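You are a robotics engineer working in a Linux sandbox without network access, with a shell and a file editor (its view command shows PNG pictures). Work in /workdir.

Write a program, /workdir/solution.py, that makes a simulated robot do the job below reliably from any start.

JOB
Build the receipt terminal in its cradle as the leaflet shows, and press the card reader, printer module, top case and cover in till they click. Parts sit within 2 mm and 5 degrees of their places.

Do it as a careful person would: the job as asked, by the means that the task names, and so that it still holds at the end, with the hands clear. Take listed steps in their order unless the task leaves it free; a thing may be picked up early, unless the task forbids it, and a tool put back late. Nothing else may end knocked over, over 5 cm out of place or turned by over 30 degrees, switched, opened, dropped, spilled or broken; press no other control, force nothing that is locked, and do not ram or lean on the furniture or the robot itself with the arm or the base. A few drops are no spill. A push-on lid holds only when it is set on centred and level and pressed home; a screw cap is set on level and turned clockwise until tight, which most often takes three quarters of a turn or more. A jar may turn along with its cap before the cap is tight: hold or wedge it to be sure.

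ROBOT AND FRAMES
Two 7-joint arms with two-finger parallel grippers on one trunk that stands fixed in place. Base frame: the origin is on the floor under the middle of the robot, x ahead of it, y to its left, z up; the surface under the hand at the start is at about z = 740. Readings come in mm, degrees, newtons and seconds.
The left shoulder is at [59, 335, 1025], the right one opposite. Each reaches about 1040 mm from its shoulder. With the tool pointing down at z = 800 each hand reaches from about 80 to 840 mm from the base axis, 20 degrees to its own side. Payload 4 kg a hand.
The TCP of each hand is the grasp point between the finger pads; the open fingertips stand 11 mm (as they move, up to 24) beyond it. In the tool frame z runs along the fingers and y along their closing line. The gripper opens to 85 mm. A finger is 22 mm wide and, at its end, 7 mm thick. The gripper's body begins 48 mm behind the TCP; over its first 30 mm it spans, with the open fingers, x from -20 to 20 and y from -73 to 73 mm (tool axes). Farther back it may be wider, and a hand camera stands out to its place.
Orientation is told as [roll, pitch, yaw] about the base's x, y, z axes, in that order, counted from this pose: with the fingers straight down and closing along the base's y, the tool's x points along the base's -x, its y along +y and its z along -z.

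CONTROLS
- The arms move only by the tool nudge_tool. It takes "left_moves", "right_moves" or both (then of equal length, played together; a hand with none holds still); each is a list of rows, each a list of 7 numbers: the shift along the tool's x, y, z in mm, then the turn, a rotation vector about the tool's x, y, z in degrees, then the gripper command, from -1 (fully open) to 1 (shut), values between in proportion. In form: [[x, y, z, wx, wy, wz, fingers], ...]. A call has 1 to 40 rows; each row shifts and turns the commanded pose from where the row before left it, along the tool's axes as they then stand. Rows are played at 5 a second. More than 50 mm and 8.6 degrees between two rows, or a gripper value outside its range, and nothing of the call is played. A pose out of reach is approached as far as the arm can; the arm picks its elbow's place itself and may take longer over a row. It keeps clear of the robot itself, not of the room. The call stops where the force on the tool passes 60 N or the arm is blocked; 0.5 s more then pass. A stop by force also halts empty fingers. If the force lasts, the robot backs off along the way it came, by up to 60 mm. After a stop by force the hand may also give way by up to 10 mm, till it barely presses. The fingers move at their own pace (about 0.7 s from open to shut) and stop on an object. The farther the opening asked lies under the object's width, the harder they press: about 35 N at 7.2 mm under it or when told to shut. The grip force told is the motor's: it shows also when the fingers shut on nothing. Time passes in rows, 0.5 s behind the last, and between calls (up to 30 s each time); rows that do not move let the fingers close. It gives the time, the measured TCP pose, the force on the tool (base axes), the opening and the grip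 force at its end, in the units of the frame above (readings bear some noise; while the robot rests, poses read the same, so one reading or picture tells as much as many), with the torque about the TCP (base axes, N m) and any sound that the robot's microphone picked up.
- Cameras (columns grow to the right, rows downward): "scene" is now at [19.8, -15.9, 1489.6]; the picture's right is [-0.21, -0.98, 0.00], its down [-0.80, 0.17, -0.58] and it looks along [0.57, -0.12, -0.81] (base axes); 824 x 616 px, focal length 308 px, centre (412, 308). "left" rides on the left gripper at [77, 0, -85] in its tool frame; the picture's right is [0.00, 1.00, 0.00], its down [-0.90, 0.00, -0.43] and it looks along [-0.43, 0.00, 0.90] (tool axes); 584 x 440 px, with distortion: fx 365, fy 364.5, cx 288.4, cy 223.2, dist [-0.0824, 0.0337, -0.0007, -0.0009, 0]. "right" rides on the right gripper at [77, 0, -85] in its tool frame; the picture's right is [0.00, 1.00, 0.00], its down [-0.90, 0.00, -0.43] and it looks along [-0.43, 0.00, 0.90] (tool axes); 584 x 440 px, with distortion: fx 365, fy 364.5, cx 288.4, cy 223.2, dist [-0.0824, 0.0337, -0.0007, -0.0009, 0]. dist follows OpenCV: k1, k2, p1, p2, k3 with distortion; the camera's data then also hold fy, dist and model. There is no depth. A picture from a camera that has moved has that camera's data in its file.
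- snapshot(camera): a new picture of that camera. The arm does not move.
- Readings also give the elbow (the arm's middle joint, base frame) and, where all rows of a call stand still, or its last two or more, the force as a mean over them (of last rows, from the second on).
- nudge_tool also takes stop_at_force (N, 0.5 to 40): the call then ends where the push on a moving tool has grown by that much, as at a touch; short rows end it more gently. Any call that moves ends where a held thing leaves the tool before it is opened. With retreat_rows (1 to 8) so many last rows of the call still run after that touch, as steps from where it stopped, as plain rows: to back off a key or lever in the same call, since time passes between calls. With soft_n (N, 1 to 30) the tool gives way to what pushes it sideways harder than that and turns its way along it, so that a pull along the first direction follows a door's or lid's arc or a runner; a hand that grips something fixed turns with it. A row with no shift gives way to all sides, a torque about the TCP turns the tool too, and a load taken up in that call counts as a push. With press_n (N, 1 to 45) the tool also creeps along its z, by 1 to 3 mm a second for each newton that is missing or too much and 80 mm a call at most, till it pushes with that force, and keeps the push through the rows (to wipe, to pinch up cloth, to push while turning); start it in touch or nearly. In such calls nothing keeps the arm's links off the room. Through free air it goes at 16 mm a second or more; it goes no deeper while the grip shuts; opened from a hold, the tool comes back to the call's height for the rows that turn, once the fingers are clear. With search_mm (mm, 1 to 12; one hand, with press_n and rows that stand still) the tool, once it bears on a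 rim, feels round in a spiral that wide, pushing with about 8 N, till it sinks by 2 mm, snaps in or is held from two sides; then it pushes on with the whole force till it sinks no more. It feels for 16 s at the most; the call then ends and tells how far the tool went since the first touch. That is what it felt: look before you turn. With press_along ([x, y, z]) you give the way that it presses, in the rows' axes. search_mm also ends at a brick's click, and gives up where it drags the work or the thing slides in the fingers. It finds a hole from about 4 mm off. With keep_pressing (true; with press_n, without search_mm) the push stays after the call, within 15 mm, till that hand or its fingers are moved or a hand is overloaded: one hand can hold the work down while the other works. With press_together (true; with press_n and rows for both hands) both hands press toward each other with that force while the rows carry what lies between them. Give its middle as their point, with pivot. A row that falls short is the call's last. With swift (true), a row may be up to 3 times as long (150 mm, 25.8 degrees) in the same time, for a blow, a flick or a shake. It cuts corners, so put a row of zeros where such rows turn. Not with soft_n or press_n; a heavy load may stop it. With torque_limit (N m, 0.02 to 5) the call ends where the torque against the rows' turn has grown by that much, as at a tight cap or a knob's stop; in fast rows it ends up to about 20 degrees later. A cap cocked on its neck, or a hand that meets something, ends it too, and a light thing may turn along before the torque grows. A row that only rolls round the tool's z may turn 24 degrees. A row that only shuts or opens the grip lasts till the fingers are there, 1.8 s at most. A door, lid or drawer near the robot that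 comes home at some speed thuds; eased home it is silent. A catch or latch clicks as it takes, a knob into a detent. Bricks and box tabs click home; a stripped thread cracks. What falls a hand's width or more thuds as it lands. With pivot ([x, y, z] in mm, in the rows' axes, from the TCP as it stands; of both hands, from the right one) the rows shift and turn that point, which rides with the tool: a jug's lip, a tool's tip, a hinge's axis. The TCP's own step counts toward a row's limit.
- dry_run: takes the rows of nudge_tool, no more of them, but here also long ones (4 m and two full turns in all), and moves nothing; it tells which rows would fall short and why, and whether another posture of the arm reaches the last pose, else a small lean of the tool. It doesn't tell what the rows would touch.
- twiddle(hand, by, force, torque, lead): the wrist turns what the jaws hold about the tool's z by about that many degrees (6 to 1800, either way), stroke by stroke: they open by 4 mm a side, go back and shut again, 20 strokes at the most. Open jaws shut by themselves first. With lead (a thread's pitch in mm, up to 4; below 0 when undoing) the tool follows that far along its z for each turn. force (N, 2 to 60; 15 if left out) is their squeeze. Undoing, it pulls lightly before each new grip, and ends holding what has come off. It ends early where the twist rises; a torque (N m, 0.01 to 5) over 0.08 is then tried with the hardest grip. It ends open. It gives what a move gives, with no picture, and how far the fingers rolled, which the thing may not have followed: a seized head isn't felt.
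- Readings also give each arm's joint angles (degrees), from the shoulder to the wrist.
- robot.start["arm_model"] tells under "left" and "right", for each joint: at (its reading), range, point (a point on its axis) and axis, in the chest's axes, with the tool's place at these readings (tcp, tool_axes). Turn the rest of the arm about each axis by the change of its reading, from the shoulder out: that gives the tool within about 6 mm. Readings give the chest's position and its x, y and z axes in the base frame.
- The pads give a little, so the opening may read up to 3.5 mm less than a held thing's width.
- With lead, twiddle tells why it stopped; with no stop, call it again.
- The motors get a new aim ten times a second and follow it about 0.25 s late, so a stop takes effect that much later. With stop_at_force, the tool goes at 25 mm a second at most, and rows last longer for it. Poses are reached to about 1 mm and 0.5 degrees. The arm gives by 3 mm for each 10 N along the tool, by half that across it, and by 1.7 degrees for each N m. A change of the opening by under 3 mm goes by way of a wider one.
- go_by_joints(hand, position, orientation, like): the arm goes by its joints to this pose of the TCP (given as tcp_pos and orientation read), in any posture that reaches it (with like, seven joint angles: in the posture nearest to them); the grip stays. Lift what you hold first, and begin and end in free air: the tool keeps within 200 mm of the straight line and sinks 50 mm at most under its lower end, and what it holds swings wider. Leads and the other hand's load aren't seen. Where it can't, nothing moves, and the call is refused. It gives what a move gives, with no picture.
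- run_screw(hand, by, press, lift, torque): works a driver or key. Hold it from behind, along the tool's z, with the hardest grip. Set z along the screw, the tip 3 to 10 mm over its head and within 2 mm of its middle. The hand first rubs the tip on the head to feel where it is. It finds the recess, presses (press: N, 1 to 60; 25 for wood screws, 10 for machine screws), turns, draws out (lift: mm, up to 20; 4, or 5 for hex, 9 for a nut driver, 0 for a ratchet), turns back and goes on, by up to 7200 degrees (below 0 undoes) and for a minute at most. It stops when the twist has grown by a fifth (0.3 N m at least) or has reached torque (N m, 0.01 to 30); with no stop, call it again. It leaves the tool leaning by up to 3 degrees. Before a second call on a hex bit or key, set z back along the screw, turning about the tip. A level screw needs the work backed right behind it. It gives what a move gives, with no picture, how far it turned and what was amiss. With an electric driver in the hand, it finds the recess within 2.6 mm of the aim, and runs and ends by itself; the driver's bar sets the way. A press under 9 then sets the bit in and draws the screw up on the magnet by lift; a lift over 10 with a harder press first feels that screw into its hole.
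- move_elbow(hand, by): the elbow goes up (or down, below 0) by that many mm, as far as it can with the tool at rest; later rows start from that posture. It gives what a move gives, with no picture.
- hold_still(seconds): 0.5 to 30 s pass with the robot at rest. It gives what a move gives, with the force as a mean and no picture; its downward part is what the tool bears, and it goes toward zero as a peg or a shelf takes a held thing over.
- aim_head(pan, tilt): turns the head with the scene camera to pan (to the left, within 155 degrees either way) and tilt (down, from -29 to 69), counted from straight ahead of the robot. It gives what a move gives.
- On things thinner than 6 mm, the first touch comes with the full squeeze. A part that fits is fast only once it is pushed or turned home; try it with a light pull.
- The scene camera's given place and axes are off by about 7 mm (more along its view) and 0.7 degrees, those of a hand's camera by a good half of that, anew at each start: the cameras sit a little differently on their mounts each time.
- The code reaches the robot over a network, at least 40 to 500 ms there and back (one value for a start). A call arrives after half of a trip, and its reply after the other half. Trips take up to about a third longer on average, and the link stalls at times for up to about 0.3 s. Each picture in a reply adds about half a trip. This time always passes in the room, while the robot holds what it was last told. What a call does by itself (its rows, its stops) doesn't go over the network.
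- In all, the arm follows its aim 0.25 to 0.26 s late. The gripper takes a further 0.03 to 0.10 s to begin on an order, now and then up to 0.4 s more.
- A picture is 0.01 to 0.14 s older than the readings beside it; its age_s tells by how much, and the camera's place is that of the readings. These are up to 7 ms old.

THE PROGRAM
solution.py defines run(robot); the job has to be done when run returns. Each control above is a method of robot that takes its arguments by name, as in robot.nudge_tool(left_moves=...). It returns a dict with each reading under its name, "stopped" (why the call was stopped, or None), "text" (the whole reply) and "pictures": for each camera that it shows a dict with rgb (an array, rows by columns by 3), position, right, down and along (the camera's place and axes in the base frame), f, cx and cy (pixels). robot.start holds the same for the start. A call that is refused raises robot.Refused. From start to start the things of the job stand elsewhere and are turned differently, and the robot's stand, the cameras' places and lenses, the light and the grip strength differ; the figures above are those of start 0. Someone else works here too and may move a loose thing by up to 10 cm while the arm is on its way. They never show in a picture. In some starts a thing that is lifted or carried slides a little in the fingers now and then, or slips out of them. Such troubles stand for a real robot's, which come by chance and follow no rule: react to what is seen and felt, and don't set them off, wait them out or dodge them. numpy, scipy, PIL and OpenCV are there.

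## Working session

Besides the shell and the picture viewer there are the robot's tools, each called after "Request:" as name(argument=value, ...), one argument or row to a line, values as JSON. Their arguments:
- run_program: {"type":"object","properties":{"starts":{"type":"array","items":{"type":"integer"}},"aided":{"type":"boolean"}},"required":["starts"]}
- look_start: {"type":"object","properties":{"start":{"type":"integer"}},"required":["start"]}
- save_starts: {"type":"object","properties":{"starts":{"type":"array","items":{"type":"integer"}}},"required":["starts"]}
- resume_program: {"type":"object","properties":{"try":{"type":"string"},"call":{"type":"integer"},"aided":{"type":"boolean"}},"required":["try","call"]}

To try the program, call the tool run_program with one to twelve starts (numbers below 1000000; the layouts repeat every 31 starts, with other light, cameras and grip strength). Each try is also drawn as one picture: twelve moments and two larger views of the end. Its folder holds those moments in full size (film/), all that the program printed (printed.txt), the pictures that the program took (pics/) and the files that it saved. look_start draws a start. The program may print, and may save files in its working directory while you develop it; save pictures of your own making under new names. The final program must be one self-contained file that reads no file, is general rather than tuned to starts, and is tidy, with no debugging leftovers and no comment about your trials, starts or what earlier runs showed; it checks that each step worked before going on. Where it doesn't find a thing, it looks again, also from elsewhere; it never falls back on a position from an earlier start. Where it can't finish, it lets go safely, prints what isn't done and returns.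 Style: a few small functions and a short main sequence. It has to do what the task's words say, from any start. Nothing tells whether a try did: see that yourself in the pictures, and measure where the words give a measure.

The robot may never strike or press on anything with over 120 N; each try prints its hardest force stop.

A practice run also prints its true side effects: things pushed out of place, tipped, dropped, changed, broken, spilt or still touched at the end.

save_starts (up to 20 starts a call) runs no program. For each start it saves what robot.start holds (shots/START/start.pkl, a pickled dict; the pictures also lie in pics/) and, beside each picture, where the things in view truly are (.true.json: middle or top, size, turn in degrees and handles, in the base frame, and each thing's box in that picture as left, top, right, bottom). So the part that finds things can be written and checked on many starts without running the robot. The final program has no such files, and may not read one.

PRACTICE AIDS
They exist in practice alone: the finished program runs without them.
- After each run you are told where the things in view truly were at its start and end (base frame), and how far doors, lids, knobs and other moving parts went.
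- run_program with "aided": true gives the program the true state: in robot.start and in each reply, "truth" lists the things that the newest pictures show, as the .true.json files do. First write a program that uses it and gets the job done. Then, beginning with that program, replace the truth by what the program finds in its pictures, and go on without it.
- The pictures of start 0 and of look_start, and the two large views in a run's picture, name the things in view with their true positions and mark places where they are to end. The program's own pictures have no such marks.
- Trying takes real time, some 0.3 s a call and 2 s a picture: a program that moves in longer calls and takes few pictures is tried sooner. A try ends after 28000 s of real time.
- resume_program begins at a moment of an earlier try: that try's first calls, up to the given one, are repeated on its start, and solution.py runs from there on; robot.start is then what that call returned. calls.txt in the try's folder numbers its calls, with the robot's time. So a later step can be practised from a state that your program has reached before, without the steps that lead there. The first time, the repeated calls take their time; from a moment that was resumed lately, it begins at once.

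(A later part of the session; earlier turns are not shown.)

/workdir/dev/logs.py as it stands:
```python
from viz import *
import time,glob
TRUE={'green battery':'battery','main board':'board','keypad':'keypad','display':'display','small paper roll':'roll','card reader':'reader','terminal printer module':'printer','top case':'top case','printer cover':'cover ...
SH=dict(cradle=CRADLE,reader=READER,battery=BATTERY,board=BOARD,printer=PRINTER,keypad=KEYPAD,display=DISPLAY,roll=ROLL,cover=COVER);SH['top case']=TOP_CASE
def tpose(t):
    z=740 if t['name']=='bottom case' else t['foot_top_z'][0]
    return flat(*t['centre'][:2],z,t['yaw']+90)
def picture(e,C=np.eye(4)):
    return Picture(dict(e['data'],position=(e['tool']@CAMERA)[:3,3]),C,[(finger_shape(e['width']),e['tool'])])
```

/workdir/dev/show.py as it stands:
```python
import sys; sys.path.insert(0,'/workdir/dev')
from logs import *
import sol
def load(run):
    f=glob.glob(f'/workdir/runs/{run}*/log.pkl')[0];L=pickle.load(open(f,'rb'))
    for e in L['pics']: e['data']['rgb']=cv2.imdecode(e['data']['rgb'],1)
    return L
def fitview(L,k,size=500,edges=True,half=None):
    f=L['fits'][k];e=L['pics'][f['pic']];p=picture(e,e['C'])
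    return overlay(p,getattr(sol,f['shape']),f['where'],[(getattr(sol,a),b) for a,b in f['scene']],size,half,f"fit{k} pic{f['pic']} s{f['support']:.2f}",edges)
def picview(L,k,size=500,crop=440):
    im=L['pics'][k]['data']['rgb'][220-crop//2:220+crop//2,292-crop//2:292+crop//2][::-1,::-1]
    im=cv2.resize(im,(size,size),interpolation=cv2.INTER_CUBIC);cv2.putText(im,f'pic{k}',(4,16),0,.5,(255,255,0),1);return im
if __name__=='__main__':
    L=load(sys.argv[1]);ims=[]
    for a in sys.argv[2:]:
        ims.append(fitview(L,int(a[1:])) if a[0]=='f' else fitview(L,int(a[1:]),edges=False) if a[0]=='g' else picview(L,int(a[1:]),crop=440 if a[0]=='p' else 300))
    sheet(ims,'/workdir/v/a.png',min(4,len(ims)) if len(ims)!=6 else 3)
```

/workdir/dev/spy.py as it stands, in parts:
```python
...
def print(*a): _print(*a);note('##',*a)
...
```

Request:
run_program(
  starts=[62,63,64,65,66,67,68,69,70,71,72,73],
)

```text
start 62: the program ran to its end; ended at 1116 s after 588 calls; force stops 0; side effects: none; picture: runs/022_start62/film.png
truly, at the start (base frame, mm): green battery middle [438.0, 71.0, 749.0], turned 37.0 degrees; main board middle [570.0, 7.0, 757.0], turned -119.0 degrees; keypad middle [566.0, -259.0, 746.0], turned 152.0 degrees; display middle [375.0, -122.0, 745.0], turned 62.0 degrees; small paper roll middle [643.0, 256.0, 755.0], turned -47.0 degrees; card reader middle [497.0, 155.0, 745.0], turned 96.0 degrees; terminal printer module middle [714.0, 22.0, 756.0], turned -99.0 degrees; top case middle [539.0, -406.0, 756.0], turned -30.0 degrees; printer cover middle [701.0, -300.0, 757.0], turned -114.0 degrees; bottom case middle [595.0, -140.0, 765.0], turned -90.0 degrees; board rest middle [570.0, 7.0, 747.0], turned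 -31.0 degrees; roll rest middle [700.0, 130.0, 744.0], turned 0.0 degrees
truly, at the end (base frame, mm): keypad middle [528.0, -139.0, 782.0], turned -90.0 degrees; display middle [593.0, -139.0, 781.0], turned -90.0 degrees; small paper roll middle [674.0, -141.0, 770.0], turned -90.0 degrees; terminal printer module middle [665.0, -139.0, 767.0], turned -90.0 degrees; top case middle [560.0, -139.0, 786.0], turned -90.0 degrees; printer cover middle [665.0, -139.0, 788.0], turned -90.0 degrees; module nest middle [555.0, -675.0, 750.0], turned -86.0 degrees; bottom case middle [596.0, -139.0, 765.0], turned -90.0 degrees; bare printer module middle [678.0, -720.0, 756.0], turned 82.0 degrees
Starting again: the card reader is not in the fingers.
Starting again: the battery catches on its way in.
Starting again: the battery has slipped out.
Starting again: the top case has slipped out.
The terminal is built.

start 63: the program ran to its end; ended at 879 s after 423 calls; force stops 0; side effects: none; picture: runs/022_start63/film.png
truly, at the start (base frame, mm): green battery middle [456.0, -43.0, 749.0], turned 139.0 degrees; main board middle [495.0, 106.0, 757.0], turned -112.0 degrees; keypad middle [463.0, -245.0, 746.0], turned 124.0 degrees; display middle [624.0, -226.0, 745.0], turned 108.0 degrees; small paper roll middle [638.0, 1.0, 755.0], turned 170.0 degrees; card reader middle [779.0, 21.0, 745.0], turned -33.0 degrees; terminal printer module middle [633.0, 261.0, 756.0], turned 28.0 degrees; top case middle [640.0, -374.0, 756.0], turned 106.0 degrees; printer cover middle [738.0, -212.0, 757.0], turned -85.0 degrees; board rest middle [495.0, 106.0, 747.0], turned -24.0 degrees; bottom case middle [645.0, -90.0, 765.0], turned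 -90.0 degrees
truly, at the end (base frame, mm): keypad middle [577.0, -89.0, 782.0], turned -90.0 degrees; display middle [641.0, -90.0, 781.0], turned -90.0 degrees; small paper roll middle [723.0, -89.0, 770.0], turned 90.0 degrees; terminal printer module middle [714.0, -90.0, 767.0], turned -90.0 degrees; top case middle [609.0, -90.0, 786.0], turned -90.0 degrees; printer cover middle [714.0, -90.0, 788.0], turned -90.0 degrees; module nest middle [605.0, -625.0, 750.0], turned -86.0 degrees; board rest middle [495.0, 106.0, 747.0], turned -24.0 degrees
Starting again: the card reader is not in the fingers.
The terminal is built.

start 64: the program ran to its end; ended at 723 s after 432 calls; force stops 0; side effects: none; picture: runs/022_start64/film.png
truly, at the start (base frame, mm): green battery middle [387.0, 108.0, 749.0], turned -121.0 degrees; main board middle [567.0, 237.0, 757.0], turned -81.0 degrees; keypad middle [727.0, -230.0, 746.0], turned -4.0 degrees; display middle [557.0, -64.0, 745.0], turned -17.0 degrees; small paper roll middle [683.0, 265.0, 755.0], turned -117.0 degrees; card reader middle [641.0, 159.0, 745.0], turned -84.0 degrees; terminal printer module middle [772.0, 219.0, 756.0], turned 138.0 degrees; top case middle [449.0, -220.0, 756.0], turned 139.0 degrees; printer cover middle [677.0, -82.0, 757.0], turned -99.0 degrees; bottom case middle [645.0, 60.0, 765.0], turned -90.0 degrees; module nest middle [605.0, -475.0, 750.0], turned -86.0 degrees
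truly, at the end (base frame, mm): keypad middle [577.0, 60.0, 782.0], turned -90.0 degrees; display middle [642.0, 61.0, 781.0], turned 90.0 degrees; top case middle [609.0, 61.0, 786.0], turned -90.0 degrees; printer cover middle [715.0, 61.0, 788.0], turned -90.0 degrees; module nest middle [605.0, -475.0, 750.0], turned -86.0 degrees; board rest middle [567.0, 237.0, 747.0], turned 7.0 degrees; bare printer module middle [728.0, -520.0, 756.0], turned 82.0 degrees; roll rest middle [750.0, 330.0, 744.0], turned 0.0 degrees
The terminal is built.

start 65: the program ran to its end; ended at 1587 s after 1008 calls; force stops 0; side effects: none; picture: runs/022_start65/film.png
truly, at the start (base frame, mm): green battery middle [420.0, 70.0, 749.0], turned 24.0 degrees; main board middle [550.0, 89.0, 757.0], turned -84.0 degrees; keypad middle [379.0, -150.0, 746.0], turned 19.0 degrees; display middle [557.0, -235.0, 745.0], turned -75.0 degrees; small paper roll middle [716.0, 67.0, 755.0], turned 41.0 degrees; card reader middle [751.0, -184.0, 745.0], turned -22.0 degrees; terminal printer module middle [414.0, -47.0, 756.0], turned -126.0 degrees; top case middle [457.0, -357.0, 756.0], turned -103.0 degrees; printer cover middle [654.0, -322.0, 757.0], turned -101.0 degrees; bottom case middle [595.0, -90.0, 765.0], turned -90.0 degrees; module nest middle [555.0, -625.0, 750.0], turned -86.0 degrees; pink display cloth middle [845.0, -410.0, 759.0]; roll rest middle [700.0, 180.0, 744.0], turned 0.0 degrees
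truly, at the end (base frame, mm): keypad middle [526.0, -91.0, 782.0], turned -90.0 degrees; display middle [591.0, -90.0, 781.0], turned 90.0 degrees; small paper roll middle [673.0, -92.0, 770.0], turned 90.0 degrees; terminal printer module middle [664.0, -91.0, 767.0], turned -90.0 degrees; top case middle [559.0, -91.0, 786.0], turned -90.0 degrees; printer cover middle [664.0, -91.0, 788.0], turned -90.0 degrees; module nest middle [555.0, -625.0, 750.0], turned -86.0 degrees; bare printer module middle [678.0, -670.0, 756.0], turned 82.0 degrees; board rest middle [550.0, 89.0, 747.0], turned 4.0 degrees; bottom case middle [594.0, -91.0, 765.0], turned -90.0 degrees
Starting again: the card reader does not sit in its place.
Starting again: the left hand did not get to its place (None).
Starting again: the card reader catches on its way in.
Starting again: the card reader catches on its way in.
Starting again: the card reader catches on its way in.
Starting again: the card reader catches on its way in.
Starting again: the card reader catches on its way in.
The terminal is built.

start 66: the program ran to its end; ended at 881 s after 434 calls; force stops 0; side effects: none; picture: runs/022_start66/film.png
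truly, at the start (base frame, mm): green battery middle [566.0, 150.0, 749.0], turned 110.0 degrees; main board middle [616.0, 234.0, 757.0], turned -87.0 degrees; keypad middle [650.0, -148.0, 746.0], turned -97.0 degrees; display middle [476.0, 32.0, 745.0], turned -178.0 degrees; small paper roll middle [743.0, 360.0, 755.0], turned 56.0 degrees; card reader middle [511.0, 259.0, 745.0], turned 37.0 degrees; terminal printer module middle [774.0, 134.0, 756.0], turned -166.0 degrees; top case middle [449.0, -126.0, 756.0], turned 98.0 degrees; printer cover middle [760.0, -131.0, 757.0], turned 61.0 degrees; bottom case middle [645.0, 10.0, 765.0], turned -90.0 degrees; roll rest middle [750.0, 280.0, 744.0], turned 0.0 degrees
truly, at the end (base frame, mm): keypad middle [577.0, 10.0, 782.0], turned -90.0 degrees; display middle [641.0, 11.0, 781.0], turned 90.0 degrees; top case middle [609.0, 11.0, 786.0], turned -90.0 degrees; printer cover middle [714.0, 11.0, 788.0], turned -90.0 degrees; module nest middle [605.0, -525.0, 750.0], turned -86.0 degrees; board rest middle [616.0, 234.0, 747.0], turned 1.0 degrees; bare printer module middle [728.0, -570.0, 756.0], turned 82.0 degrees; roll rest middle [750.0, 280.0, 744.0], turned 0.0 degrees
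The terminal is built.

start 67: the program ran to its end; ended at 890 s after 412 calls; force stops 0; side effects: none; picture: runs/022_start67/film.png
truly, at the start (base frame, mm): green battery middle [369.0, -72.0, 749.0], turned 161.0 degrees; main board middle [537.0, 56.0, 757.0], turned -123.0 degrees; keypad middle [584.0, -214.0, 746.0], turned 85.0 degrees; display middle [417.0, -284.0, 745.0], turned -168.0 degrees; small paper roll middle [861.0, 177.0, 755.0], turned -141.0 degrees; card reader middle [698.0, 78.0, 745.0], turned 63.0 degrees; terminal printer module middle [707.0, -197.0, 756.0], turned 117.0 degrees; top case middle [549.0, -468.0, 756.0], turned -104.0 degrees; printer cover middle [699.0, -338.0, 757.0], turned 61.0 degrees; bottom case middle [595.0, -90.0, 765.0], turned -90.0 degrees; module nest middle [555.0, -625.0, 750.0], turned -86.0 degrees; roll rest middle [700.0, 180.0, 744.0], turned 0.0 degrees; pink display cloth middle [844.0, -412.0, 760.0]
truly, at the end (base frame, mm): keypad middle [526.0, -90.0, 782.0], turned -90.0 degrees; display middle [591.0, -90.0, 781.0], turned -90.0 degrees; small paper roll middle [672.0, -90.0, 770.0], turned -90.0 degrees; top case middle [559.0, -90.0, 786.0], turned -90.0 degrees; printer cover middle [664.0, -90.0, 788.0], turned -90.0 degrees; module nest middle [555.0, -625.0, 750.0], turned -86.0 degrees; bare printer module middle [678.0, -670.0, 756.0], turned 82.0 degrees; bottom case middle [594.0, -90.0, 765.0], turned -90.0 degrees
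The terminal is built.

start 68: the program ran to its end; ended at 1016 s after 525 calls; force stops 0; side effects: none; picture: runs/022_start68/film.png
truly, at the start (base frame, mm): green battery middle [599.0, 402.0, 749.0], turned -158.0 degrees; main board middle [559.0, 290.0, 757.0], turned -77.0 degrees; keypad middle [518.0, -166.0, 746.0], turned 133.0 degrees; display middle [683.0, -70.0, 745.0], turned -123.0 degrees; small paper roll middle [522.0, 128.0, 755.0], turned -168.0 degrees; card reader middle [495.0, 29.0, 745.0], turned -5.0 degrees; terminal printer module middle [714.0, 321.0, 756.0], turned 1.0 degrees; top case middle [791.0, -284.0, 756.0], turned 132.0 degrees; printer cover middle [797.0, -73.0, 757.0], turned 72.0 degrees; bottom case middle [695.0, 60.0, 765.0], turned -90.0 degrees; roll rest middle [800.0, 330.0, 744.0], turned 0.0 degrees
truly, at the end (base frame, mm): keypad middle [626.0, 59.0, 782.0], turned -90.0 degrees; display middle [691.0, 60.0, 781.0], turned 90.0 degrees; top case middle [659.0, 60.0, 786.0], turned -90.0 degrees; printer cover middle [764.0, 60.0, 788.0], turned -90.0 degrees; board rest middle [559.0, 290.0, 747.0], turned 11.0 degrees; module nest middle [655.0, -475.0, 750.0], turned -86.0 degrees; bare printer module middle [778.0, -520.0, 756.0], turned 82.0 degrees
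Starting again: the top case is not in the fingers.
The terminal is built.

start 69: the program ran to its end; ended at 806 s after 375 calls; force stops 3, the hardest at 60 N; side effects: none; picture: runs/022_start69/film.png
truly, at the start (base frame, mm): green battery middle [406.0, -89.0, 749.0], turned 37.0 degrees; main board middle [643.0, 130.0, 757.0], turned -83.0 degrees; keypad middle [677.0, -284.0, 746.0], turned -175.0 degrees; display middle [605.0, -139.0, 745.0], turned -78.0 degrees; small paper roll middle [515.0, 222.0, 755.0], turned 175.0 degrees; card reader middle [616.0, 257.0, 745.0], turned 44.0 degrees; terminal printer module middle [819.0, 282.0, 756.0], turned -103.0 degrees; top case middle [528.0, -305.0, 756.0], turned -166.0 degrees; printer cover middle [710.0, -152.0, 757.0], turned -4.0 degrees; bottom case middle [595.0, 10.0, 765.0], turned -90.0 degrees; module nest middle [555.0, -525.0, 750.0], turned -86.0 degrees; board rest middle [643.0, 130.0, 747.0], turned 5.0 degrees; pink display cloth middle [844.0, -312.0, 760.0]
truly, at the end (base frame, mm): main board middle [558.0, 11.0, 773.0], turned -90.0 degrees; keypad middle [677.0, -284.0, 746.0], turned -175.0 degrees; display middle [605.0, -139.0, 745.0], turned -78.0 degrees; small paper roll middle [515.0, 222.0, 755.0], turned 175.0 degrees; terminal printer module middle [885.0, 280.0, 756.0], turned -71.0 degrees; top case middle [528.0, -305.0, 756.0], turned -166.0 degrees; printer cover middle [710.0, -152.0, 757.0], turned -4.0 degrees; module nest middle [555.0, -525.0, 750.0], turned -86.0 degrees; bare printer module middle [678.0, -570.0, 756.0], turned 82.0 degrees; roll rest middle [700.0, 280.0, 744.0], turned 0.0 degrees; board rest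 middle [643.0, 130.0, 747.0], turned 5.0 degrees
Starting again: the printer module is not in the fingers.
Starting again: the left hand did not get to its place (stopped in row 29 (left hand): the force on the tool passed its limit at 60 N (the readings are from after the stop); the commanded pose is now the measured one).
Starting again: the left hand did not get to its place (stopped in row 29 (left hand): the force on the tool passed its limit at 60 N (the readings are from after the stop); the commanded pose is now the measured one).
Starting again: the left hand did not get to its place (stopped in row 29 (left hand): the force on the tool passed its limit at 60 N (the readings are from after the stop); the commanded pose is now the measured one).
Starting again: the left hand did not get to its place (None).
Starting again: the left hand did not get to its place (None).
Starting again: the left hand did not get to its place (None).
Starting again: the left hand did not get to its place (None).
Starting again: the left hand did not get to its place (None).
Starting again: the left hand did not get to its place (None).
Starting again: the left hand did not get to its place (None).
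Starting again: the left hand did not get to its place (None).
Stopped: the printer module did not go in. Not done: printer module, keypad, display, top case, paper roll, cover.

start 70: the program ran to its end; ended at 720 s after 387 calls; force stops 0; side effects: none; picture: runs/022_start70/film.png
truly, at the start (base frame, mm): green battery middle [398.0, 132.0, 749.0], turned 166.0 degrees; main board middle [515.0, 116.0, 757.0], turned -87.0 degrees; keypad middle [393.0, -100.0, 746.0], turned -66.0 degrees; display middle [437.0, -260.0, 745.0], turned -74.0 degrees; small paper roll middle [545.0, 193.0, 755.0], turned 92.0 degrees; card reader middle [582.0, 49.0, 745.0], turned -169.0 degrees; terminal printer module middle [691.0, 76.0, 756.0], turned 173.0 degrees; top case middle [598.0, -382.0, 756.0], turned -141.0 degrees; printer cover middle [575.0, -233.0, 757.0], turned 165.0 degrees; roll rest middle [700.0, 180.0, 744.0], turned 0.0 degrees; bottom case middle [595.0, -90.0, 765.0], turned -90.0 degrees; yellow display cloth middle [816.0, 365.0, 754.0]; pink display cloth middle [844.0, -412.0, 760.0]; terminal leaflet middle [889.0, -90.0, 873.0], turned -90.0 degrees
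truly, at the end (base frame, mm): keypad middle [528.0, -90.0, 782.0], turned -90.0 degrees; display middle [593.0, -91.0, 781.0], turned 89.0 degrees; small paper roll middle [673.0, -90.0, 770.0], turned 90.0 degrees; terminal printer module middle [665.0, -90.0, 767.0], turned -90.0 degrees; top case middle [560.0, -90.0, 786.0], turned -90.0 degrees; printer cover middle [665.0, -90.0, 788.0], turned -90.0 degrees; module nest middle [555.0, -625.0, 750.0], turned -86.0 degrees; board rest middle [515.0, 116.0, 747.0], turned 1.0 degrees; bare printer module middle [678.0, -670.0, 756.0], turned 82.0 degrees; bottom case middle [595.0, -90.0, 765.0], turned -90.0 degrees
The terminal is built.

start 71: the program ran to its end; ended at 892 s after 413 calls; force stops 0; side effects: none; picture: runs/022_start71/film.png
truly, at the start (base frame, mm): green battery middle [447.0, 181.0, 749.0], turned -110.0 degrees; main board middle [572.0, 114.0, 757.0], turned -92.0 degrees; keypad middle [402.0, -235.0, 746.0], turned -119.0 degrees; display middle [510.0, -361.0, 745.0], turned 148.0 degrees; small paper roll middle [552.0, 239.0, 755.0], turned -57.0 degrees; card reader middle [430.0, 51.0, 745.0], turned 161.0 degrees; terminal printer module middle [669.0, 17.0, 756.0], turned -40.0 degrees; top case middle [648.0, -370.0, 756.0], turned -169.0 degrees; printer cover middle [689.0, -220.0, 757.0], turned -159.0 degrees; bottom case middle [595.0, -90.0, 765.0], turned -90.0 degrees; board rest middle [572.0, 114.0, 747.0], turned -4.0 degrees; roll rest middle [700.0, 180.0, 744.0], turned 0.0 degrees
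truly, at the end (base frame, mm): keypad middle [528.0, -90.0, 782.0], turned -90.0 degrees; display middle [593.0, -90.0, 781.0], turned 90.0 degrees; small paper roll middle [674.0, -89.0, 770.0], turned 90.0 degrees; terminal printer module middle [665.0, -90.0, 767.0], turned -90.0 degrees; top case middle [560.0, -90.0, 786.0], turned -90.0 degrees; printer cover middle [665.0, -90.0, 788.0], turned -90.0 degrees; module nest middle [555.0, -625.0, 750.0], turned -86.0 degrees; bare printer module middle [678.0, -670.0, 756.0], turned 82.0 degrees; board rest middle [572.0, 114.0, 747.0], turned -4.0 degrees; bottom case middle [595.0, -90.0, 765.0], turned -90.0 degrees
Starting again: the display has slipped out.
The terminal is built.

start 72: the program ran to its end; ended at 799 s after 469 calls; force stops 0; side effects: none; picture: runs/022_start72/film.png
truly, at the start (base frame, mm): green battery middle [387.0, -87.0, 749.0], turned -58.0 degrees; main board middle [584.0, 76.0, 757.0], turned -64.0 degrees; keypad middle [418.0, -202.0, 746.0], turned -170.0 degrees; display middle [653.0, -299.0, 745.0], turned -143.0 degrees; small paper roll middle [734.0, 203.0, 755.0], turned -85.0 degrees; card reader middle [522.0, -252.0, 745.0], turned 75.0 degrees; terminal printer module middle [730.0, 38.0, 756.0], turned -112.0 degrees; top case middle [518.0, -435.0, 756.0], turned 71.0 degrees; printer cover middle [775.0, -275.0, 757.0], turned -87.0 degrees; bottom case middle [645.0, -140.0, 765.0], turned -90.0 degrees; board rest middle [584.0, 76.0, 747.0], turned 24.0 degrees; roll rest middle [750.0, 130.0, 744.0], turned 0.0 degrees
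truly, at the end (base frame, mm): keypad middle [578.0, -139.0, 782.0], turned -89.0 degrees; display middle [643.0, -140.0, 781.0], turned 90.0 degrees; small paper roll middle [724.0, -138.0, 770.0], turned -90.0 degrees; top case middle [610.0, -139.0, 786.0], turned -90.0 degrees; printer cover middle [715.0, -139.0, 788.0], turned -90.0 degrees; module nest middle [605.0, -675.0, 750.0], turned -86.0 degrees; bottom case middle [646.0, -139.0, 765.0], turned -90.0 degrees
Starting again: the fingers met something at the main board.
The terminal is built.

start 73: the program ran to its end; ended at 22 s after 12 calls; force stops 0; side effects: none; picture: runs/022_start73/film.png
truly, at the start (base frame, mm): green battery middle [727.0, 174.0, 749.0], turned -84.0 degrees; main board middle [468.0, 279.0, 757.0], turned -74.0 degrees; keypad middle [463.0, -78.0, 746.0], turned -15.0 degrees; display middle [399.0, 144.0, 745.0], turned -149.0 degrees; small paper roll middle [611.0, 358.0, 755.0], turned 171.0 degrees; card reader middle [597.0, -59.0, 745.0], turned 81.0 degrees; terminal printer module middle [635.0, 239.0, 756.0], turned -97.0 degrees; top case middle [387.0, -223.0, 756.0], turned 137.0 degrees; printer cover middle [701.0, -182.0, 757.0], turned 172.0 degrees; bottom case middle [595.0, 60.0, 765.0], turned -90.0 degrees; roll rest middle [700.0, 330.0, 744.0], turned 0.0 degrees
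truly, at the end (base frame, mm): green battery middle [727.0, 174.0, 749.0], turned -84.0 degrees; main board middle [468.0, 279.0, 757.0], turned -74.0 degrees; keypad middle [463.0, -78.0, 746.0], turned -15.0 degrees; display middle [399.0, 144.0, 745.0], turned -149.0 degrees; small paper roll middle [611.0, 358.0, 755.0], turned 171.0 degrees; card reader middle [597.0, -59.0, 745.0], turned 81.0 degrees; terminal printer module middle [635.0, 239.0, 756.0], turned -97.0 degrees; top case middle [387.0, -223.0, 756.0], turned 137.0 degrees; printer cover middle [701.0, -182.0, 757.0], turned 172.0 degrees; module nest middle [555.0, -475.0, 750.0], turned -86.0 degrees; bare printer module middle [678.0, -520.0, 756.0], turned 82.0 degrees; roll rest middle [700.0, 330.0, 744.0], turned 0.0 degrees
Stopped: the left hand did not get to its place (None). Not done: card reader, battery, main board, printer module, keypad, display, top case, paper roll, cover.
```

```bash
cd /workdir; cut -c1-200 runs/022_start73/trace.txt; python - <<'E'
import pickle
L=pickle.load(open('/workdir/runs/022_start73/log.pkl','rb'))
for c in L['calls']:
    if c[0]=='nudge_tool': print(c[2]['left_joint angles'],c[2]['left_elbow'],c[2]['t'],[k for k in c[2] if not k.startswith(('left','right'))])
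E
bash dev/sum.sh 022_start69 | cut -c1-200 | head -16
```

```text
1 r 10 401.0 -439.6 962.2 | 0.1 0.2 -39.8 F -0.1 -0.2 0.8 w 85.1  
2 l 3 420.0 340.5 1004.1 | 0.0 0.1 14.8 F 0.7 0.6 -1.0 w 85.3  
4 pic 0 left [ 420.2  340.4 1004.4] F [0.01, -0.22, 0.05]
5 l 6 650.4 330.8 1005.4 | 0.2 0.1 15.2 F 0.8 -0.3 -0.1 w 85.3  
7 pic 1 left [ 650.   331.1 1006.9] F [-0.16, -0.05, 0.04]
8 l 6 651.9 141.5 1003.3 | 0.1 0.1 2.5 F -0.4 0.2 1.1 w 85.3  
9 l 1 652.1 141.4 1003.0 | -0.2 -0.2 2.5 F -0.4 0.1 -0.2 w 85.3  
## Stopped: the left hand did not get to its place (None). Not done: card reader, battery, main board, printer module, keypad, display, top case, paper roll, cover.
12 l 11 399.4 439.2 961.0 | -0.3 -0.2 39.8 F -0.1 0.4 -0.7 w 85.3  
[127.0, -42.0, 76.6, 89.9, 41.3, 98.9, 133.0] [232.8, 545.8, 1341.8] 3.0 ['stopped', 't', 'chest position', 'chest axes', 'head pan, tilt']
[119.6, -43.8, 80.1, 105.2, 43.0, 85.7, 118.1] [208.9, 571.5, 1333.4] 4.6 ['stopped', 't', 'chest position', 'chest axes', 'head pan, tilt']
[153.0, -58.0, 100.2, 55.1, 58.1, 100.6, 136.7] [378.6, 479.2, 1254.0] 9.4 ['stopped', 't', 'chest position', 'chest axes', 'head pan, tilt']
[175.7, -64.0, 91.8, 44.5, 70.0, 107.2, 134.6] [436.5, 346.2, 1214.9] 14.3 ['stopped', 't', 'chest position', 'chest axes', 'head pan, tilt']
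[175.3, -63.1, 94.0, 45.3, 67.7, 105.7, 134.8] [430.5, 347.5, 1220.9] 15.6 ['stopped', 't', 'chest position', 'chest axes', 'head pan, tilt']
[107.1, -56.4, 74.3, 111.4, 53.5, 90.1, 96.7] [174.7, 662.0, 1265.4] 22.0 ['stopped', 't', 'chest position', 'chest axes', 'head pan, tilt']
== 022_start69

card l0  L(0.3,0.3,0.1) F(0.2)! I(-0.2,0.1,0.5 t0.3 s0.92 c0.6,0.4)
batte l0  L(-1.0,-0.8,0.1) I(-0.4,-0.1,-0.1 t0.4 s0.79 c-0.5,-0.2)
main l0  L(0.6,1.2,-0.7) I(-0.6,0.4,0.3 t0.7 s0.71 c-0.7,0.5)
print l12 
  ## Starting again: the printer module is not in the fingers. #0p44 ASKEW(774.2,432.0,777.8,68.8,-9.6,27.7 m0.14) lv0.13
print l5739  I(-0.6,0.3,0.6 t0.7 s0.71 c-0.7,0.3)
  ## Starting again: the left hand did not get to its place (stopped in row 29 (left hand): the force on the tool passed its limit at 60 N (the readings are from after the stop); the commanded pose is
print l5743  I(-0.7,0.4,0.0 t0.5 s0.73 c-0.7,0.6)
  ## Starting again: the left hand did not get to its place (stopped in row 29 (left hand): the force on the tool passed its limit at 60 N (the readings are from after the stop); the commanded pose is
print l5783  I(-0.6,0.3,0.5 t0.7 s0.71 c-0.6,0.5)
  ## Starting again: the left hand did not get to its place (stopped in row 29 (left hand): the force on the tool passed its limit at 60 N (the readings are from after the stop); the commanded pose is
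print l5865  I(-0.7,0.4,0.1 t0.6 s0.72 c-0.8,0.4)
  ## Starting again: the left hand did not get to its place (None).
print l5965  I(-0.6,0.4,-0.0 t0.6 s0.74 c-0.6,0.5)
```

```bash
cd /workdir; python - <<'E'
import pickle,glob,numpy as np
np.set_printoptions(suppress=True,linewidth=200)
for f in sorted(glob.glob('shots/*/start.pkl'),key=lambda f:int(f.split('/')[1])):
    s=pickle.load(open(f,'rb'));print(f.split('/')[1],np.round(s['left_joint angles']).astype(int),np.round(s['right_joint angles']).astype(int),np.round(s['left_tcp_pos']).astype(int),np.round(s['left_orientation']).astype(int))
print([ (j['range']) for j in s['arm_model']['left']['joints']] if 'joints' in s['arm_model']['left'] else s['arm_model']['left'])
E
```

```text
0 [ -7  27 -37  81  16  77 150] [-19  16 -51  89  12  82 147] [ 506  200 1025] [0 0 0]
1 [ 13  21 -24  84   9  77 142] [-18  30 -53  82  24  80 144] [ 447  110 1037] [0 0 0]
2 [-24  41 -73  85  39  83 131] [  2  21 -37  84  13  80 140] [ 502  209 1004] [0 0 0]
3 [  6  31 -28  74  14  78 147] [-38  38 -81  89  38  85 135] [ 525  140 1018] [0 0 0]
4 [-24  31 -41  81  20  76 162] [ -6  19 -45  81  13  86 142] [ 539  321 1003] [0 0 0]
5 [ 19  23 -22  74   8  84 140] [-44  38 -86  91  38  86 136] [ 453   78 1070] [0 0 0]
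6 [-36  30 -61  83  26  82 154] [ -2  30 -38  76  18  79 145] [ 499  316 1046] [0 0 0]
7 [  1  29 -32  75  15  81 148] [-28  35 -62  83  31  81 145] [ 518  163 1038] [0 0 0]
8 [-10  19 -27  88   9  75 162] [ -9  33 -46  83  24  75 141] [ 480  256 1035] [0 0 0]
9 [-28  40 -65  82  36  81 142] [-36  32 -76  83  32  88 141] [533 266 996] [0 0 0]
10 [-12  32 -51  81  25  79 141] [-20  29 -54  83  23  80 145] [ 511  186 1014] [0 0 0]
11 [-23  16 -35  93   9  74 166] [  9  36 -32  70  19  79 140] [ 452  302 1036] [0 0 0]
12 [  2   9 -21  88   3  83 158] [ -8  32 -45  81  23  76 142] [ 410  209 1095] [0 0 0]
13 [ -8  19 -26  84   8  79 161] [  1  32 -34  79  18  75 144] [ 483  248 1057] [0 0 0]
14 [-32  32 -51  82  24  78 160] [ 19  22 -19  78   7  82 143] [ 527  339 1013] [0 0 0]
15 [-30  33 -50  83  25  76 159] [  1  21 -38  84  13  79 140] [532 332 999] [0 0 0]
16 [ -5  19 -24  80   8  82 161] [-16  31 -55  77  25  84 143] [ 487  242 1071] [0 0 0]
17 [ 19  23 -20  80   8  78 141] [-28  29 -63  83  26  84 145] [ 452   85 1039] [0 0 0]
18 [  4  12 -22  85   4  84 154] [ -7  31 -45  76  22  82 143] [ 421  185 1095] [0 0 0]
19 [  3  34 -38  71  20  82 141] [-27  34 -63  91  31  74 139] [ 529  123 1022] [0 0 0]
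20 [  33   32   52   83  -25   78 -160] [ -5  31 -41  78  20  78 144] [ 544  311 1000] [0 0 0]
21 [-19  23 -44  85  16  78 154] [-37  19 -74  90  18  85 143] [ 483  250 1043] [0 0 0]
22 [ -4  20 -22  85   7  77 162] [-33  35 -77  82  34  89 138] [ 486  242 1041] [0 0 0]
23 [  3  32 -34  74  18  79 143] [-14  31 -50  83  24  76 143] [ 526  135 1015] [0 0 0]
24 [ -1  30 -35  75  17  80 146] [-16  30 -52  80  24  81 143] [ 519  162 1032] [0 0 0]
25 [-10  32 -48  78  24  80 142] [-18  31 -54  84  25  78 143] [ 514  177 1025] [0 0 0]
26 [-30  34 -72  84  33  85 138] [ -5  19 -43  85  13  81 142] [ 487  241 1042] [0 0 0]
27 [ -6  14 -34  89   8  80 150] [ -2  31 -37  79  18  76 145] [ 420  187 1070] [0 0 0]
28 [  4  15 -27  83   7  84 149] [-20  31 -55  86  26  76 143] [ 431  160 1088] [0 0 0]
29 [ -4  22 -25  82   9  79 158] [-21  33 -62  81  29  83 140] [ 495  224 1047] [0 0 0]
30 [ -8  23 -31  86  12  74 156] [-18  31 -52  88  25  73 143] [ 492  229 1019] [0 0 0]
31 [ -5  16 -38  87  10  81 147] [-14  15 -47  87  11  83 147] [ 426  172 1073] [0 0 0]
32 [  2  33 -36  75  19  78 142] [-22  33 -59  87  29  76 140] [ 527  134 1007] [0 0 0]
{'at': [2.16, 33.26, -36.45, 74.63, 19.44, 78.24, 142.01], 'range': [[-175.0, 175.0], [-126.0, 126.0], [-175.0, 175.0], [2.0, 145.0], [-175.0, 175.0], [-117.0, 117.0], [-175.0, 175.0]], 'point': [[60.0, 330.0, -128.4], [60.2, 335.4, 0.0], [175.7, 337.4, 175.9], [287.7, 328.0, 353.9], [445.2, 197.5, 313.5], [526.8, 133.6, 291.9], [526.7, 133.4, 124.5]], 'axis': [[0.0, 0.0, -1.0], [0.0376, 0.9993, 0.0], [0.548, -0.0206, 0.8362], [0.5267, 0.7852, -0.3258], [0.7718, -0.6023, -0.2038], [0.6152, 0.7884, 0.0001], [0.0, 0.0001, -1.0]], 'slides': [False, False, False, False, False, False, False], 'tcp': [526.7, 133.4, -17.6], 'tool_axes': [[-1.0, -0.0004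, 0.0], [-0.0004, 1.0, 0.0001], [0.0, 0.0001, -1.0]]}
```

```bash
cd /workdir; python - <<'E'
import pickle,glob,numpy as np
np.set_printoptions(suppress=True,linewidth=200)
for f in sorted(glob.glob('runs/02[12]*/log.pkl')+glob.glob('runs/013*/log.pkl')):
    L=pickle.load(open(f,'rb'));J={s:np.array([c[2][s+'_joint angles'] for c in L['calls'] if s+'_joint angles' in c[2]]) for s in('left','right')}
    print(f[5:-8][4:],*[f"{s[0]} first {J[s][0][[0,1,2,4]].astype(int)} min {J[s].min(0)[:6].astype(int)} max {J[s].max(0)[:6].astype(int)}" for s in J])
E
```

```text
start31 l first [ -5  15 -37   9] min [-52  11 -54  34 -23  51] max [ 46  65  24 110  34  96] r first [-41  14 -28   7] min [-61  12 -65  33 -31  45] max [ 51  70  49 110  49  98]
start32 l first [  2  33 -36  19] min [-40  12 -38  35 -19  48] max [ 38  68  19 109  35  94] r first [-59  20 -53  18] min [-67  12 -67  31 -24  36] max [ 52  72  17 112  75  96]
start33 l first [-10  20 -28  10] min [-45  11 -43  34 -44  26] max [ 44  68  39 118  38  95] r first [-43  15 -30   8] min [-49  12 -49  35 -18  28] max [ 45  66  27 113  31  95]
start35 l first [-18  27 -46  21] min [-55  14 -59  25 -31  33] max [ 43  71  23 109  50  96] r first [-36  14 -22   5] min [-47  11 -39  34 -28  33] max [ 46  65  37 110  35  94]
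start41 l first [  7  20 -30  10] min [-45  11 -44  32 -25  40] max [ 42  67  35 111  29  95] r first [-71  34 -80  36] min [-71  12 -86  34 -27  24] max [ 40  70  28 119  51 101]
start44 l first [  1  12 -24   5] min [-61  10 -55  36 -37  16] max [ 41  68  38 110  40  92] r first [-42  15 -29   9] min [-48  12 -40  32 -24  37] max [ 46  67  35 110  43  93]
start51 l first [-10  10 -35   5] min [-44  10 -43  30 -28  44] max [ 48  72  40 110  36  94] r first [-20  12  -2   0] min [-36  10 -28  28 -33  48] max [ 43  68  47 111  25  93]
start55 l first [ -6  28 -41  18] min [-47  12 -41  36 -20  41] max [ 35  68  30 110  37  95] r first [-62  22 -59  21] min [-62  11 -67  28 -27  34] max [ 60  70  42 111  44  97]
start18 l first [  4  11 -22   4] min [-37  10 -28  35 -59  36] max [ 59  66  60 110  29  92] r first [-45  15 -34  10] min [-48  12 -45  36 -35  26] max [ 51  65  37 116  33  95]
start31 l first [ -5  15 -37   9] min [-52  11 -43  34 -24  30] max [ 46  65  24 110  31  95] r first [-41  14 -28   8] min [-63  13 -60  38 -31  31] max [ 57  70  47 119  57  94]
start36 l first [ 14  19 -22   7] min [-38  10 -39  32 -54  20] max [ 67  74  40 109  32  92] r first [-57  19 -50  16] min [-58  12 -59  35 -31  21] max [ 37  65  33 123  43  96]
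start51 l first [-10  10 -35   5] min [-48  10 -37  29 -44  43] max [ 38  71  39 110  46  94] r first [-20  12  -2   0] min [-38  10 -30  28 -39  39] max [ 46  71  49 111  25  93]
start62 l first [ 11  17 -22   6] min [-37  10 -29  33 -33  28] max [ 66  66  55 110  21  92] r first [-68  29 -71  30] min [-71  12 -85  35  -8  22] max [ 47  74  15 119  70  99]
start63 l first [  0  14 -31   7] min [-38  11 -35  35 -28   9] max [ 69  65  50 119  26  92] r first [-44  15 -33   9] min [-52  13 -45  34 -24  29] max [ 35  65  36 113  38  94]
start64 l first [-37  27 -84  27] min [-71  25 -90  33  -4  30] max [ 34  75   0 116  72 100] r first [-52  16 -42  13] min [-56  12 -51  31 -12  29] max [ 42  68  16 112  39  97]
start65 l first [ 12  18 -22   7] min [-40  10 -46  36 -51  32] max [ 74  66  53 115  33  92] r first [-60  20 -55  19] min [-60  12 -64  26 -23  22] max [ 43  75  27 122  38  97]
start66 l first [ -5  20 -25   8] min [-29  10 -26  33 -57  30] max [ 76  70  57 109  32  93] r first [-39  14 -27   7] min [-44  12 -39  36 -49  35] max [ 50  68  37 111  28  94]
start67 l first [ 16  23 -23   9] min [-35  10 -40  32 -54  37] max [ 68  73  38 109  44  92] r first [ 19  15  47 -12] min [-11   9 -13  34 -56  20] max [ 71  66  76 123   8  92]
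start68 l first [ 33  27  62 -24] min [-17   9 -16  34 -66  25] max [ 60  70  62 110  18  93] r first [-41  14 -28   7] min [-64  12 -63  31 -28  37] max [ 43  70  25 111  42  94]
start69 l first [ -4  11 -29   5] min [-32   9 -41  27 -40  47] max [ 60  69  43 110  37  93] r first [-56  18 -48  15] min [-59  12 -63  37 -15  47] max [ 34  65  24 110  37  97]
start70 l first [ -9  30 -42  20] min [-47  12 -45  35 -27  17] max [ 56  69  27 118  39  95] r first [-54  17 -46  14] min [-60  13 -55  35 -20  22] max [ 30  65  33 118  44  96]
start71 l first [-32  28 -82  27] min [-69  21 -82  35  -4  31] max [ 39  69  -7 113  59  99] r first [-61  21 -57  19] min [-61  12 -65  34 -35  21] max [ 28  67  35 123  40  96]
start72 l first [-10  20 -49  15] min [-63  11 -61  32 -12  41] max [ 49  68  22 110  40  95] r first [-61  21 -57  20] min [-61  12 -66  33 -35  27] max [ 63  70  39 119  40  97]
start73 l first [127 -42  76  41] min [107 -64  74  44  41  85] max [175 -42 100 111  70 107] r first [-29  13 -13   3] min [-29  13 -13 108   3  58] max [-29  13 -13 108   3  58]
```

```bash
cd /workdir; awk '/plan printer/{f=1} f' runs/022_start69/trace.txt | head -90 | grep -v " pic [0-9]* \(left\|right\)" | cut -c1-180 | head -64; python dev/show.py 022_start69 p42 p43 p44 p45 p46 p47 p56 p57
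```

```text
## plan printer module left 12 Grip [ 1.5  0.  23. ] 1 [ -3. -16.   0.] [ -0. -16.   0.] seat
172 l 23 818.8 280.8 843.5 | -0.1 15.7 167.5 F -0.3 0.1 -0.5 w 84.7  
173 l 1 816.7 283.0 846.5 | 0.2 16.5 167.6 F -0.5 0.1 0.3 w 84.7  
   fit 32 pic 42 PRINTER [-0.13 -0.07  0.    0.    0.    0.02] s 0.52
176 l 3 816.2 284.1 796.6 | -0.3 16.0 167.0 F 0.6 -0.5 0.1 w 81.0  
177 l 8 stop_a=6 816.2 283.1 782.4 | -0.1 16.0 167.3 F 0.3 -0.3 -0.6 w 81.0  
178 l 1 817.9 282.8 781.1 | -0.1 15.9 167.3 F 0.5 -0.6 0.8 w 81.0  
179 l 1 816.2 281.9 782.7 | -0.1 16.0 167.3 F 0.0 0.2 0.3 w 81.0  
180 l 1 816.2 283.5 780.5 | 0.4 16.0 167.8 F -0.2 0.1 0.0 w 81.0  
181 l 1 817.3 282.5 782.8 | -0.3 15.9 167.5 F -0.1 0.8 0.3 w 81.0  
182 l 1 817.0 282.4 782.3 | -0.3 15.9 167.5 F -0.1 -0.1 0.4 w 63.7  
## Starting again: the printer module is not in the fingers.
186 l 7 816.0 281.4 849.9 | -0.3 15.9 167.5 F -0.8 0.6 0.1 w 63.7  
188 l 23 785.5 274.5 865.8 | -5.4 -7.2 31.1 F 1.1 0.2 -0.6 w 84.8  
   fit 33 pic 44 PRINTER [5.91 1.26 0.   0.   0.   4.91] s 0.05
   fit 34 pic 44 PRINTER [-16.37  -0.02   0.     0.     0.    -3.6 ] s 0.1
close printer module [835.4  278.31 740.     0.     0.   163.82] 0.05
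191 l 12 782.8 235.2 929.2 | -11.8 0.8 90.7 F -0.2 0.1 0.4 w 84.8  
194 l 27 783.1 333.6 926.4 | 11.8 -1.2 -89.0 F -0.3 0.6 0.2 w 84.8  
   askewno 0 pics 44
askew printer module [774.19 431.99 777.8   68.79  -9.61  27.67] 0.14
   fit 35 pic 44 PRINTER [-5.91  2.81  0.    0.    0.   -1.08] s 0.08
   fit 36 pic 44 PRINTER [-0.12 -2.84  0.    0.    0.   -3.18] s 0.09
level [769.8  418.76 740.     0.     0.    15.85] 0.13
197 l 35 419.7 340.3 1005.5 | 0.0 -0.1 15.1 F -0.7 -1.0 -0.1 w 84.8  
200 l 6 650.0 329.3 1004.1 | 0.1 0.3 14.9 F -0.7 0.2 0.5 w 84.8  
203 l 6 648.9 109.2 1003.8 | 0.2 0.2 -0.1 F 0.0 0.0 0.4 w 84.8  
206 l 6 420.4 109.6 1007.6 | 0.0 0.0 -0.1 F -0.7 0.0 -0.4 w 84.8  
209 l 10 397.5 439.7 958.1 | -0.4 0.1 40.3 F 0.2 -0.5 -0.4 w 84.8  
210 l 1 399.6 439.0 959.7 | 0.3 -0.1 39.7 F 0.6 0.0 -0.7 w 84.8  
211 r 4 420.0 -341.2 1004.9 | 0.1 -0.1 -15.2 F 0.5 0.0 0.1 w 84.9  
214 r 6 647.9 -328.5 1005.6 | -0.2 0.0 -14.8 F 1.1 -0.1 0.0 w 84.9  
217 r 6 651.5 -109.6 1005.3 | 0.0 0.0 0.0 F -0.6 -0.6 -0.8 w 84.9  
220 r 6 420.1 -110.3 1004.6 | 0.1 0.0 -0.1 F 0.1 -0.5 0.1 w 84.9  
spotted printer module [885.48 279.41 740.     0.     0.    19.35] 0.75
223 r 10 402.1 -440.0 960.1 | 0.2 0.3 -39.9 F 0.2 0.0 -0.4 w 84.9  
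224 l 12 798.5 285.8 925.1 | 0.1 -11.8 -4.2 F 1.0 -0.5 0.5 w 84.8  
   fit 37 pic 55 PRINTER [-0.31  0.32  0.    0.    0.   -0.16] s 0.71
   fit 38 pic 55 PRINTER [-6.92  0.98  0.    0.    0.   -0.82] s 0.29
close printer module [885.09 279.6  740.     0.     0.    19.19] 0.72
## plan printer module left 5739 Grip [ 1.5  0.  23. ] 1 [  8. -23.   0.] [ -0. -24.   0.] seat
227 l 18 569.5 -9.9 896.8 | -0.1 -0.3 122.0 F -0.1 0.1 -0.6 w 84.8  
230 l 15 536.5 10.1 899.4 | -0.2 -0.1 2.2 F -0.2 0.6 -0.6 w 84.8  
   fit 39 pic 56 CASE [-0.06 -0.21  0.    0.    0.    0.05] s 0.8
   fit 40 pic 56 BOARD [-0.64  0.3   0.62 -0.74  0.34 -0.01] s 0.71
inspect main board [-0.64  0.3   0.62 -0.74  0.34 -0.01] 0.71 case [-0.71  0.32  0.    0.    0.   -0.02]
233 l 29 884.3 274.7 859.7 | 1.9 25.2 -161.4 F -2.4 1.1 2.7 w 84.8 stopped in row 29 (left hand): the force on the tool passed its limit at 60 N (the readings are from after the st
## Starting again: the left hand did not get to its place (stopped in row 29 (left hand): the force on the tool passed its limit at 60 N (the readings are from after the stop); the
236 l 32 796.7 284.9 927.6 | 0.3 -11.5 -3.6 F 0.3 -0.2 0.9 w 84.8  
   fit 41 pic 58 PRINTER [0.24 0.02 0.   0.   0.   0.03] s 0.72
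   fit 42 pic 58 PRINTER [-7.48  0.84  0.    0.    0.    0.35] s 0.29
close printer module [885.31 279.7  740.     0.     0.    19.22] 0.74
## plan printer module left 5743 Grip [ 1.5  0.  23. ] 1 [  8. -23.   0.] [ -0. -24.   0.] seat
239 l 18 568.9 -8.3 896.4 | -0.2 0.0 122.3 F -0.7 -0.4 -0.8 w 84.8  
242 l 16 536.7 9.1 900.7 | -0.1 0.1 1.8 F -0.1 0.1 -0.8 w 84.8  
   fit 43 pic 59 CASE [-0.03  0.3   0.    0.    0.   -0.06] s 0.78
   fit 44 pic 59 BOARD [-0.68  0.44  0.01 -0.46  0.23  0.06] s 0.73
inspect main board [-0.68  0.44  0.01 -0.46  0.23  0.06] 0.73 case [-0.74  0.62  0.    0.    0.   -0.08]
245 l 29 881.8 275.9 858.7 | 1.7 24.5 -161.0 F -4.4 0.5 1.6 w 85.1 stopped in row 29 (left hand): the force on the tool passed its limit at 60 N (the readings are from after the st
## Starting again: the left hand did not get to its place (stopped in row 29 (left hand): the force on the tool passed its limit at 60 N (the readings are from after the stop); the
248 l 32 795.7 284.8 924.2 | 0.4 -11.7 -3.9 F -0.3 -0.1 -0.3 w 84.9  
   fit 45 pic 61 PRINTER [0.08 0.03 0.   0.   0.   0.14] s 0.71
   fit 46 pic 61 PRINTER [-6.96  0.93  0.    0.    0.    0.34] s 0.26
close printer module [885.38 279.76 740.     0.     0.    19.35] 0.74
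```

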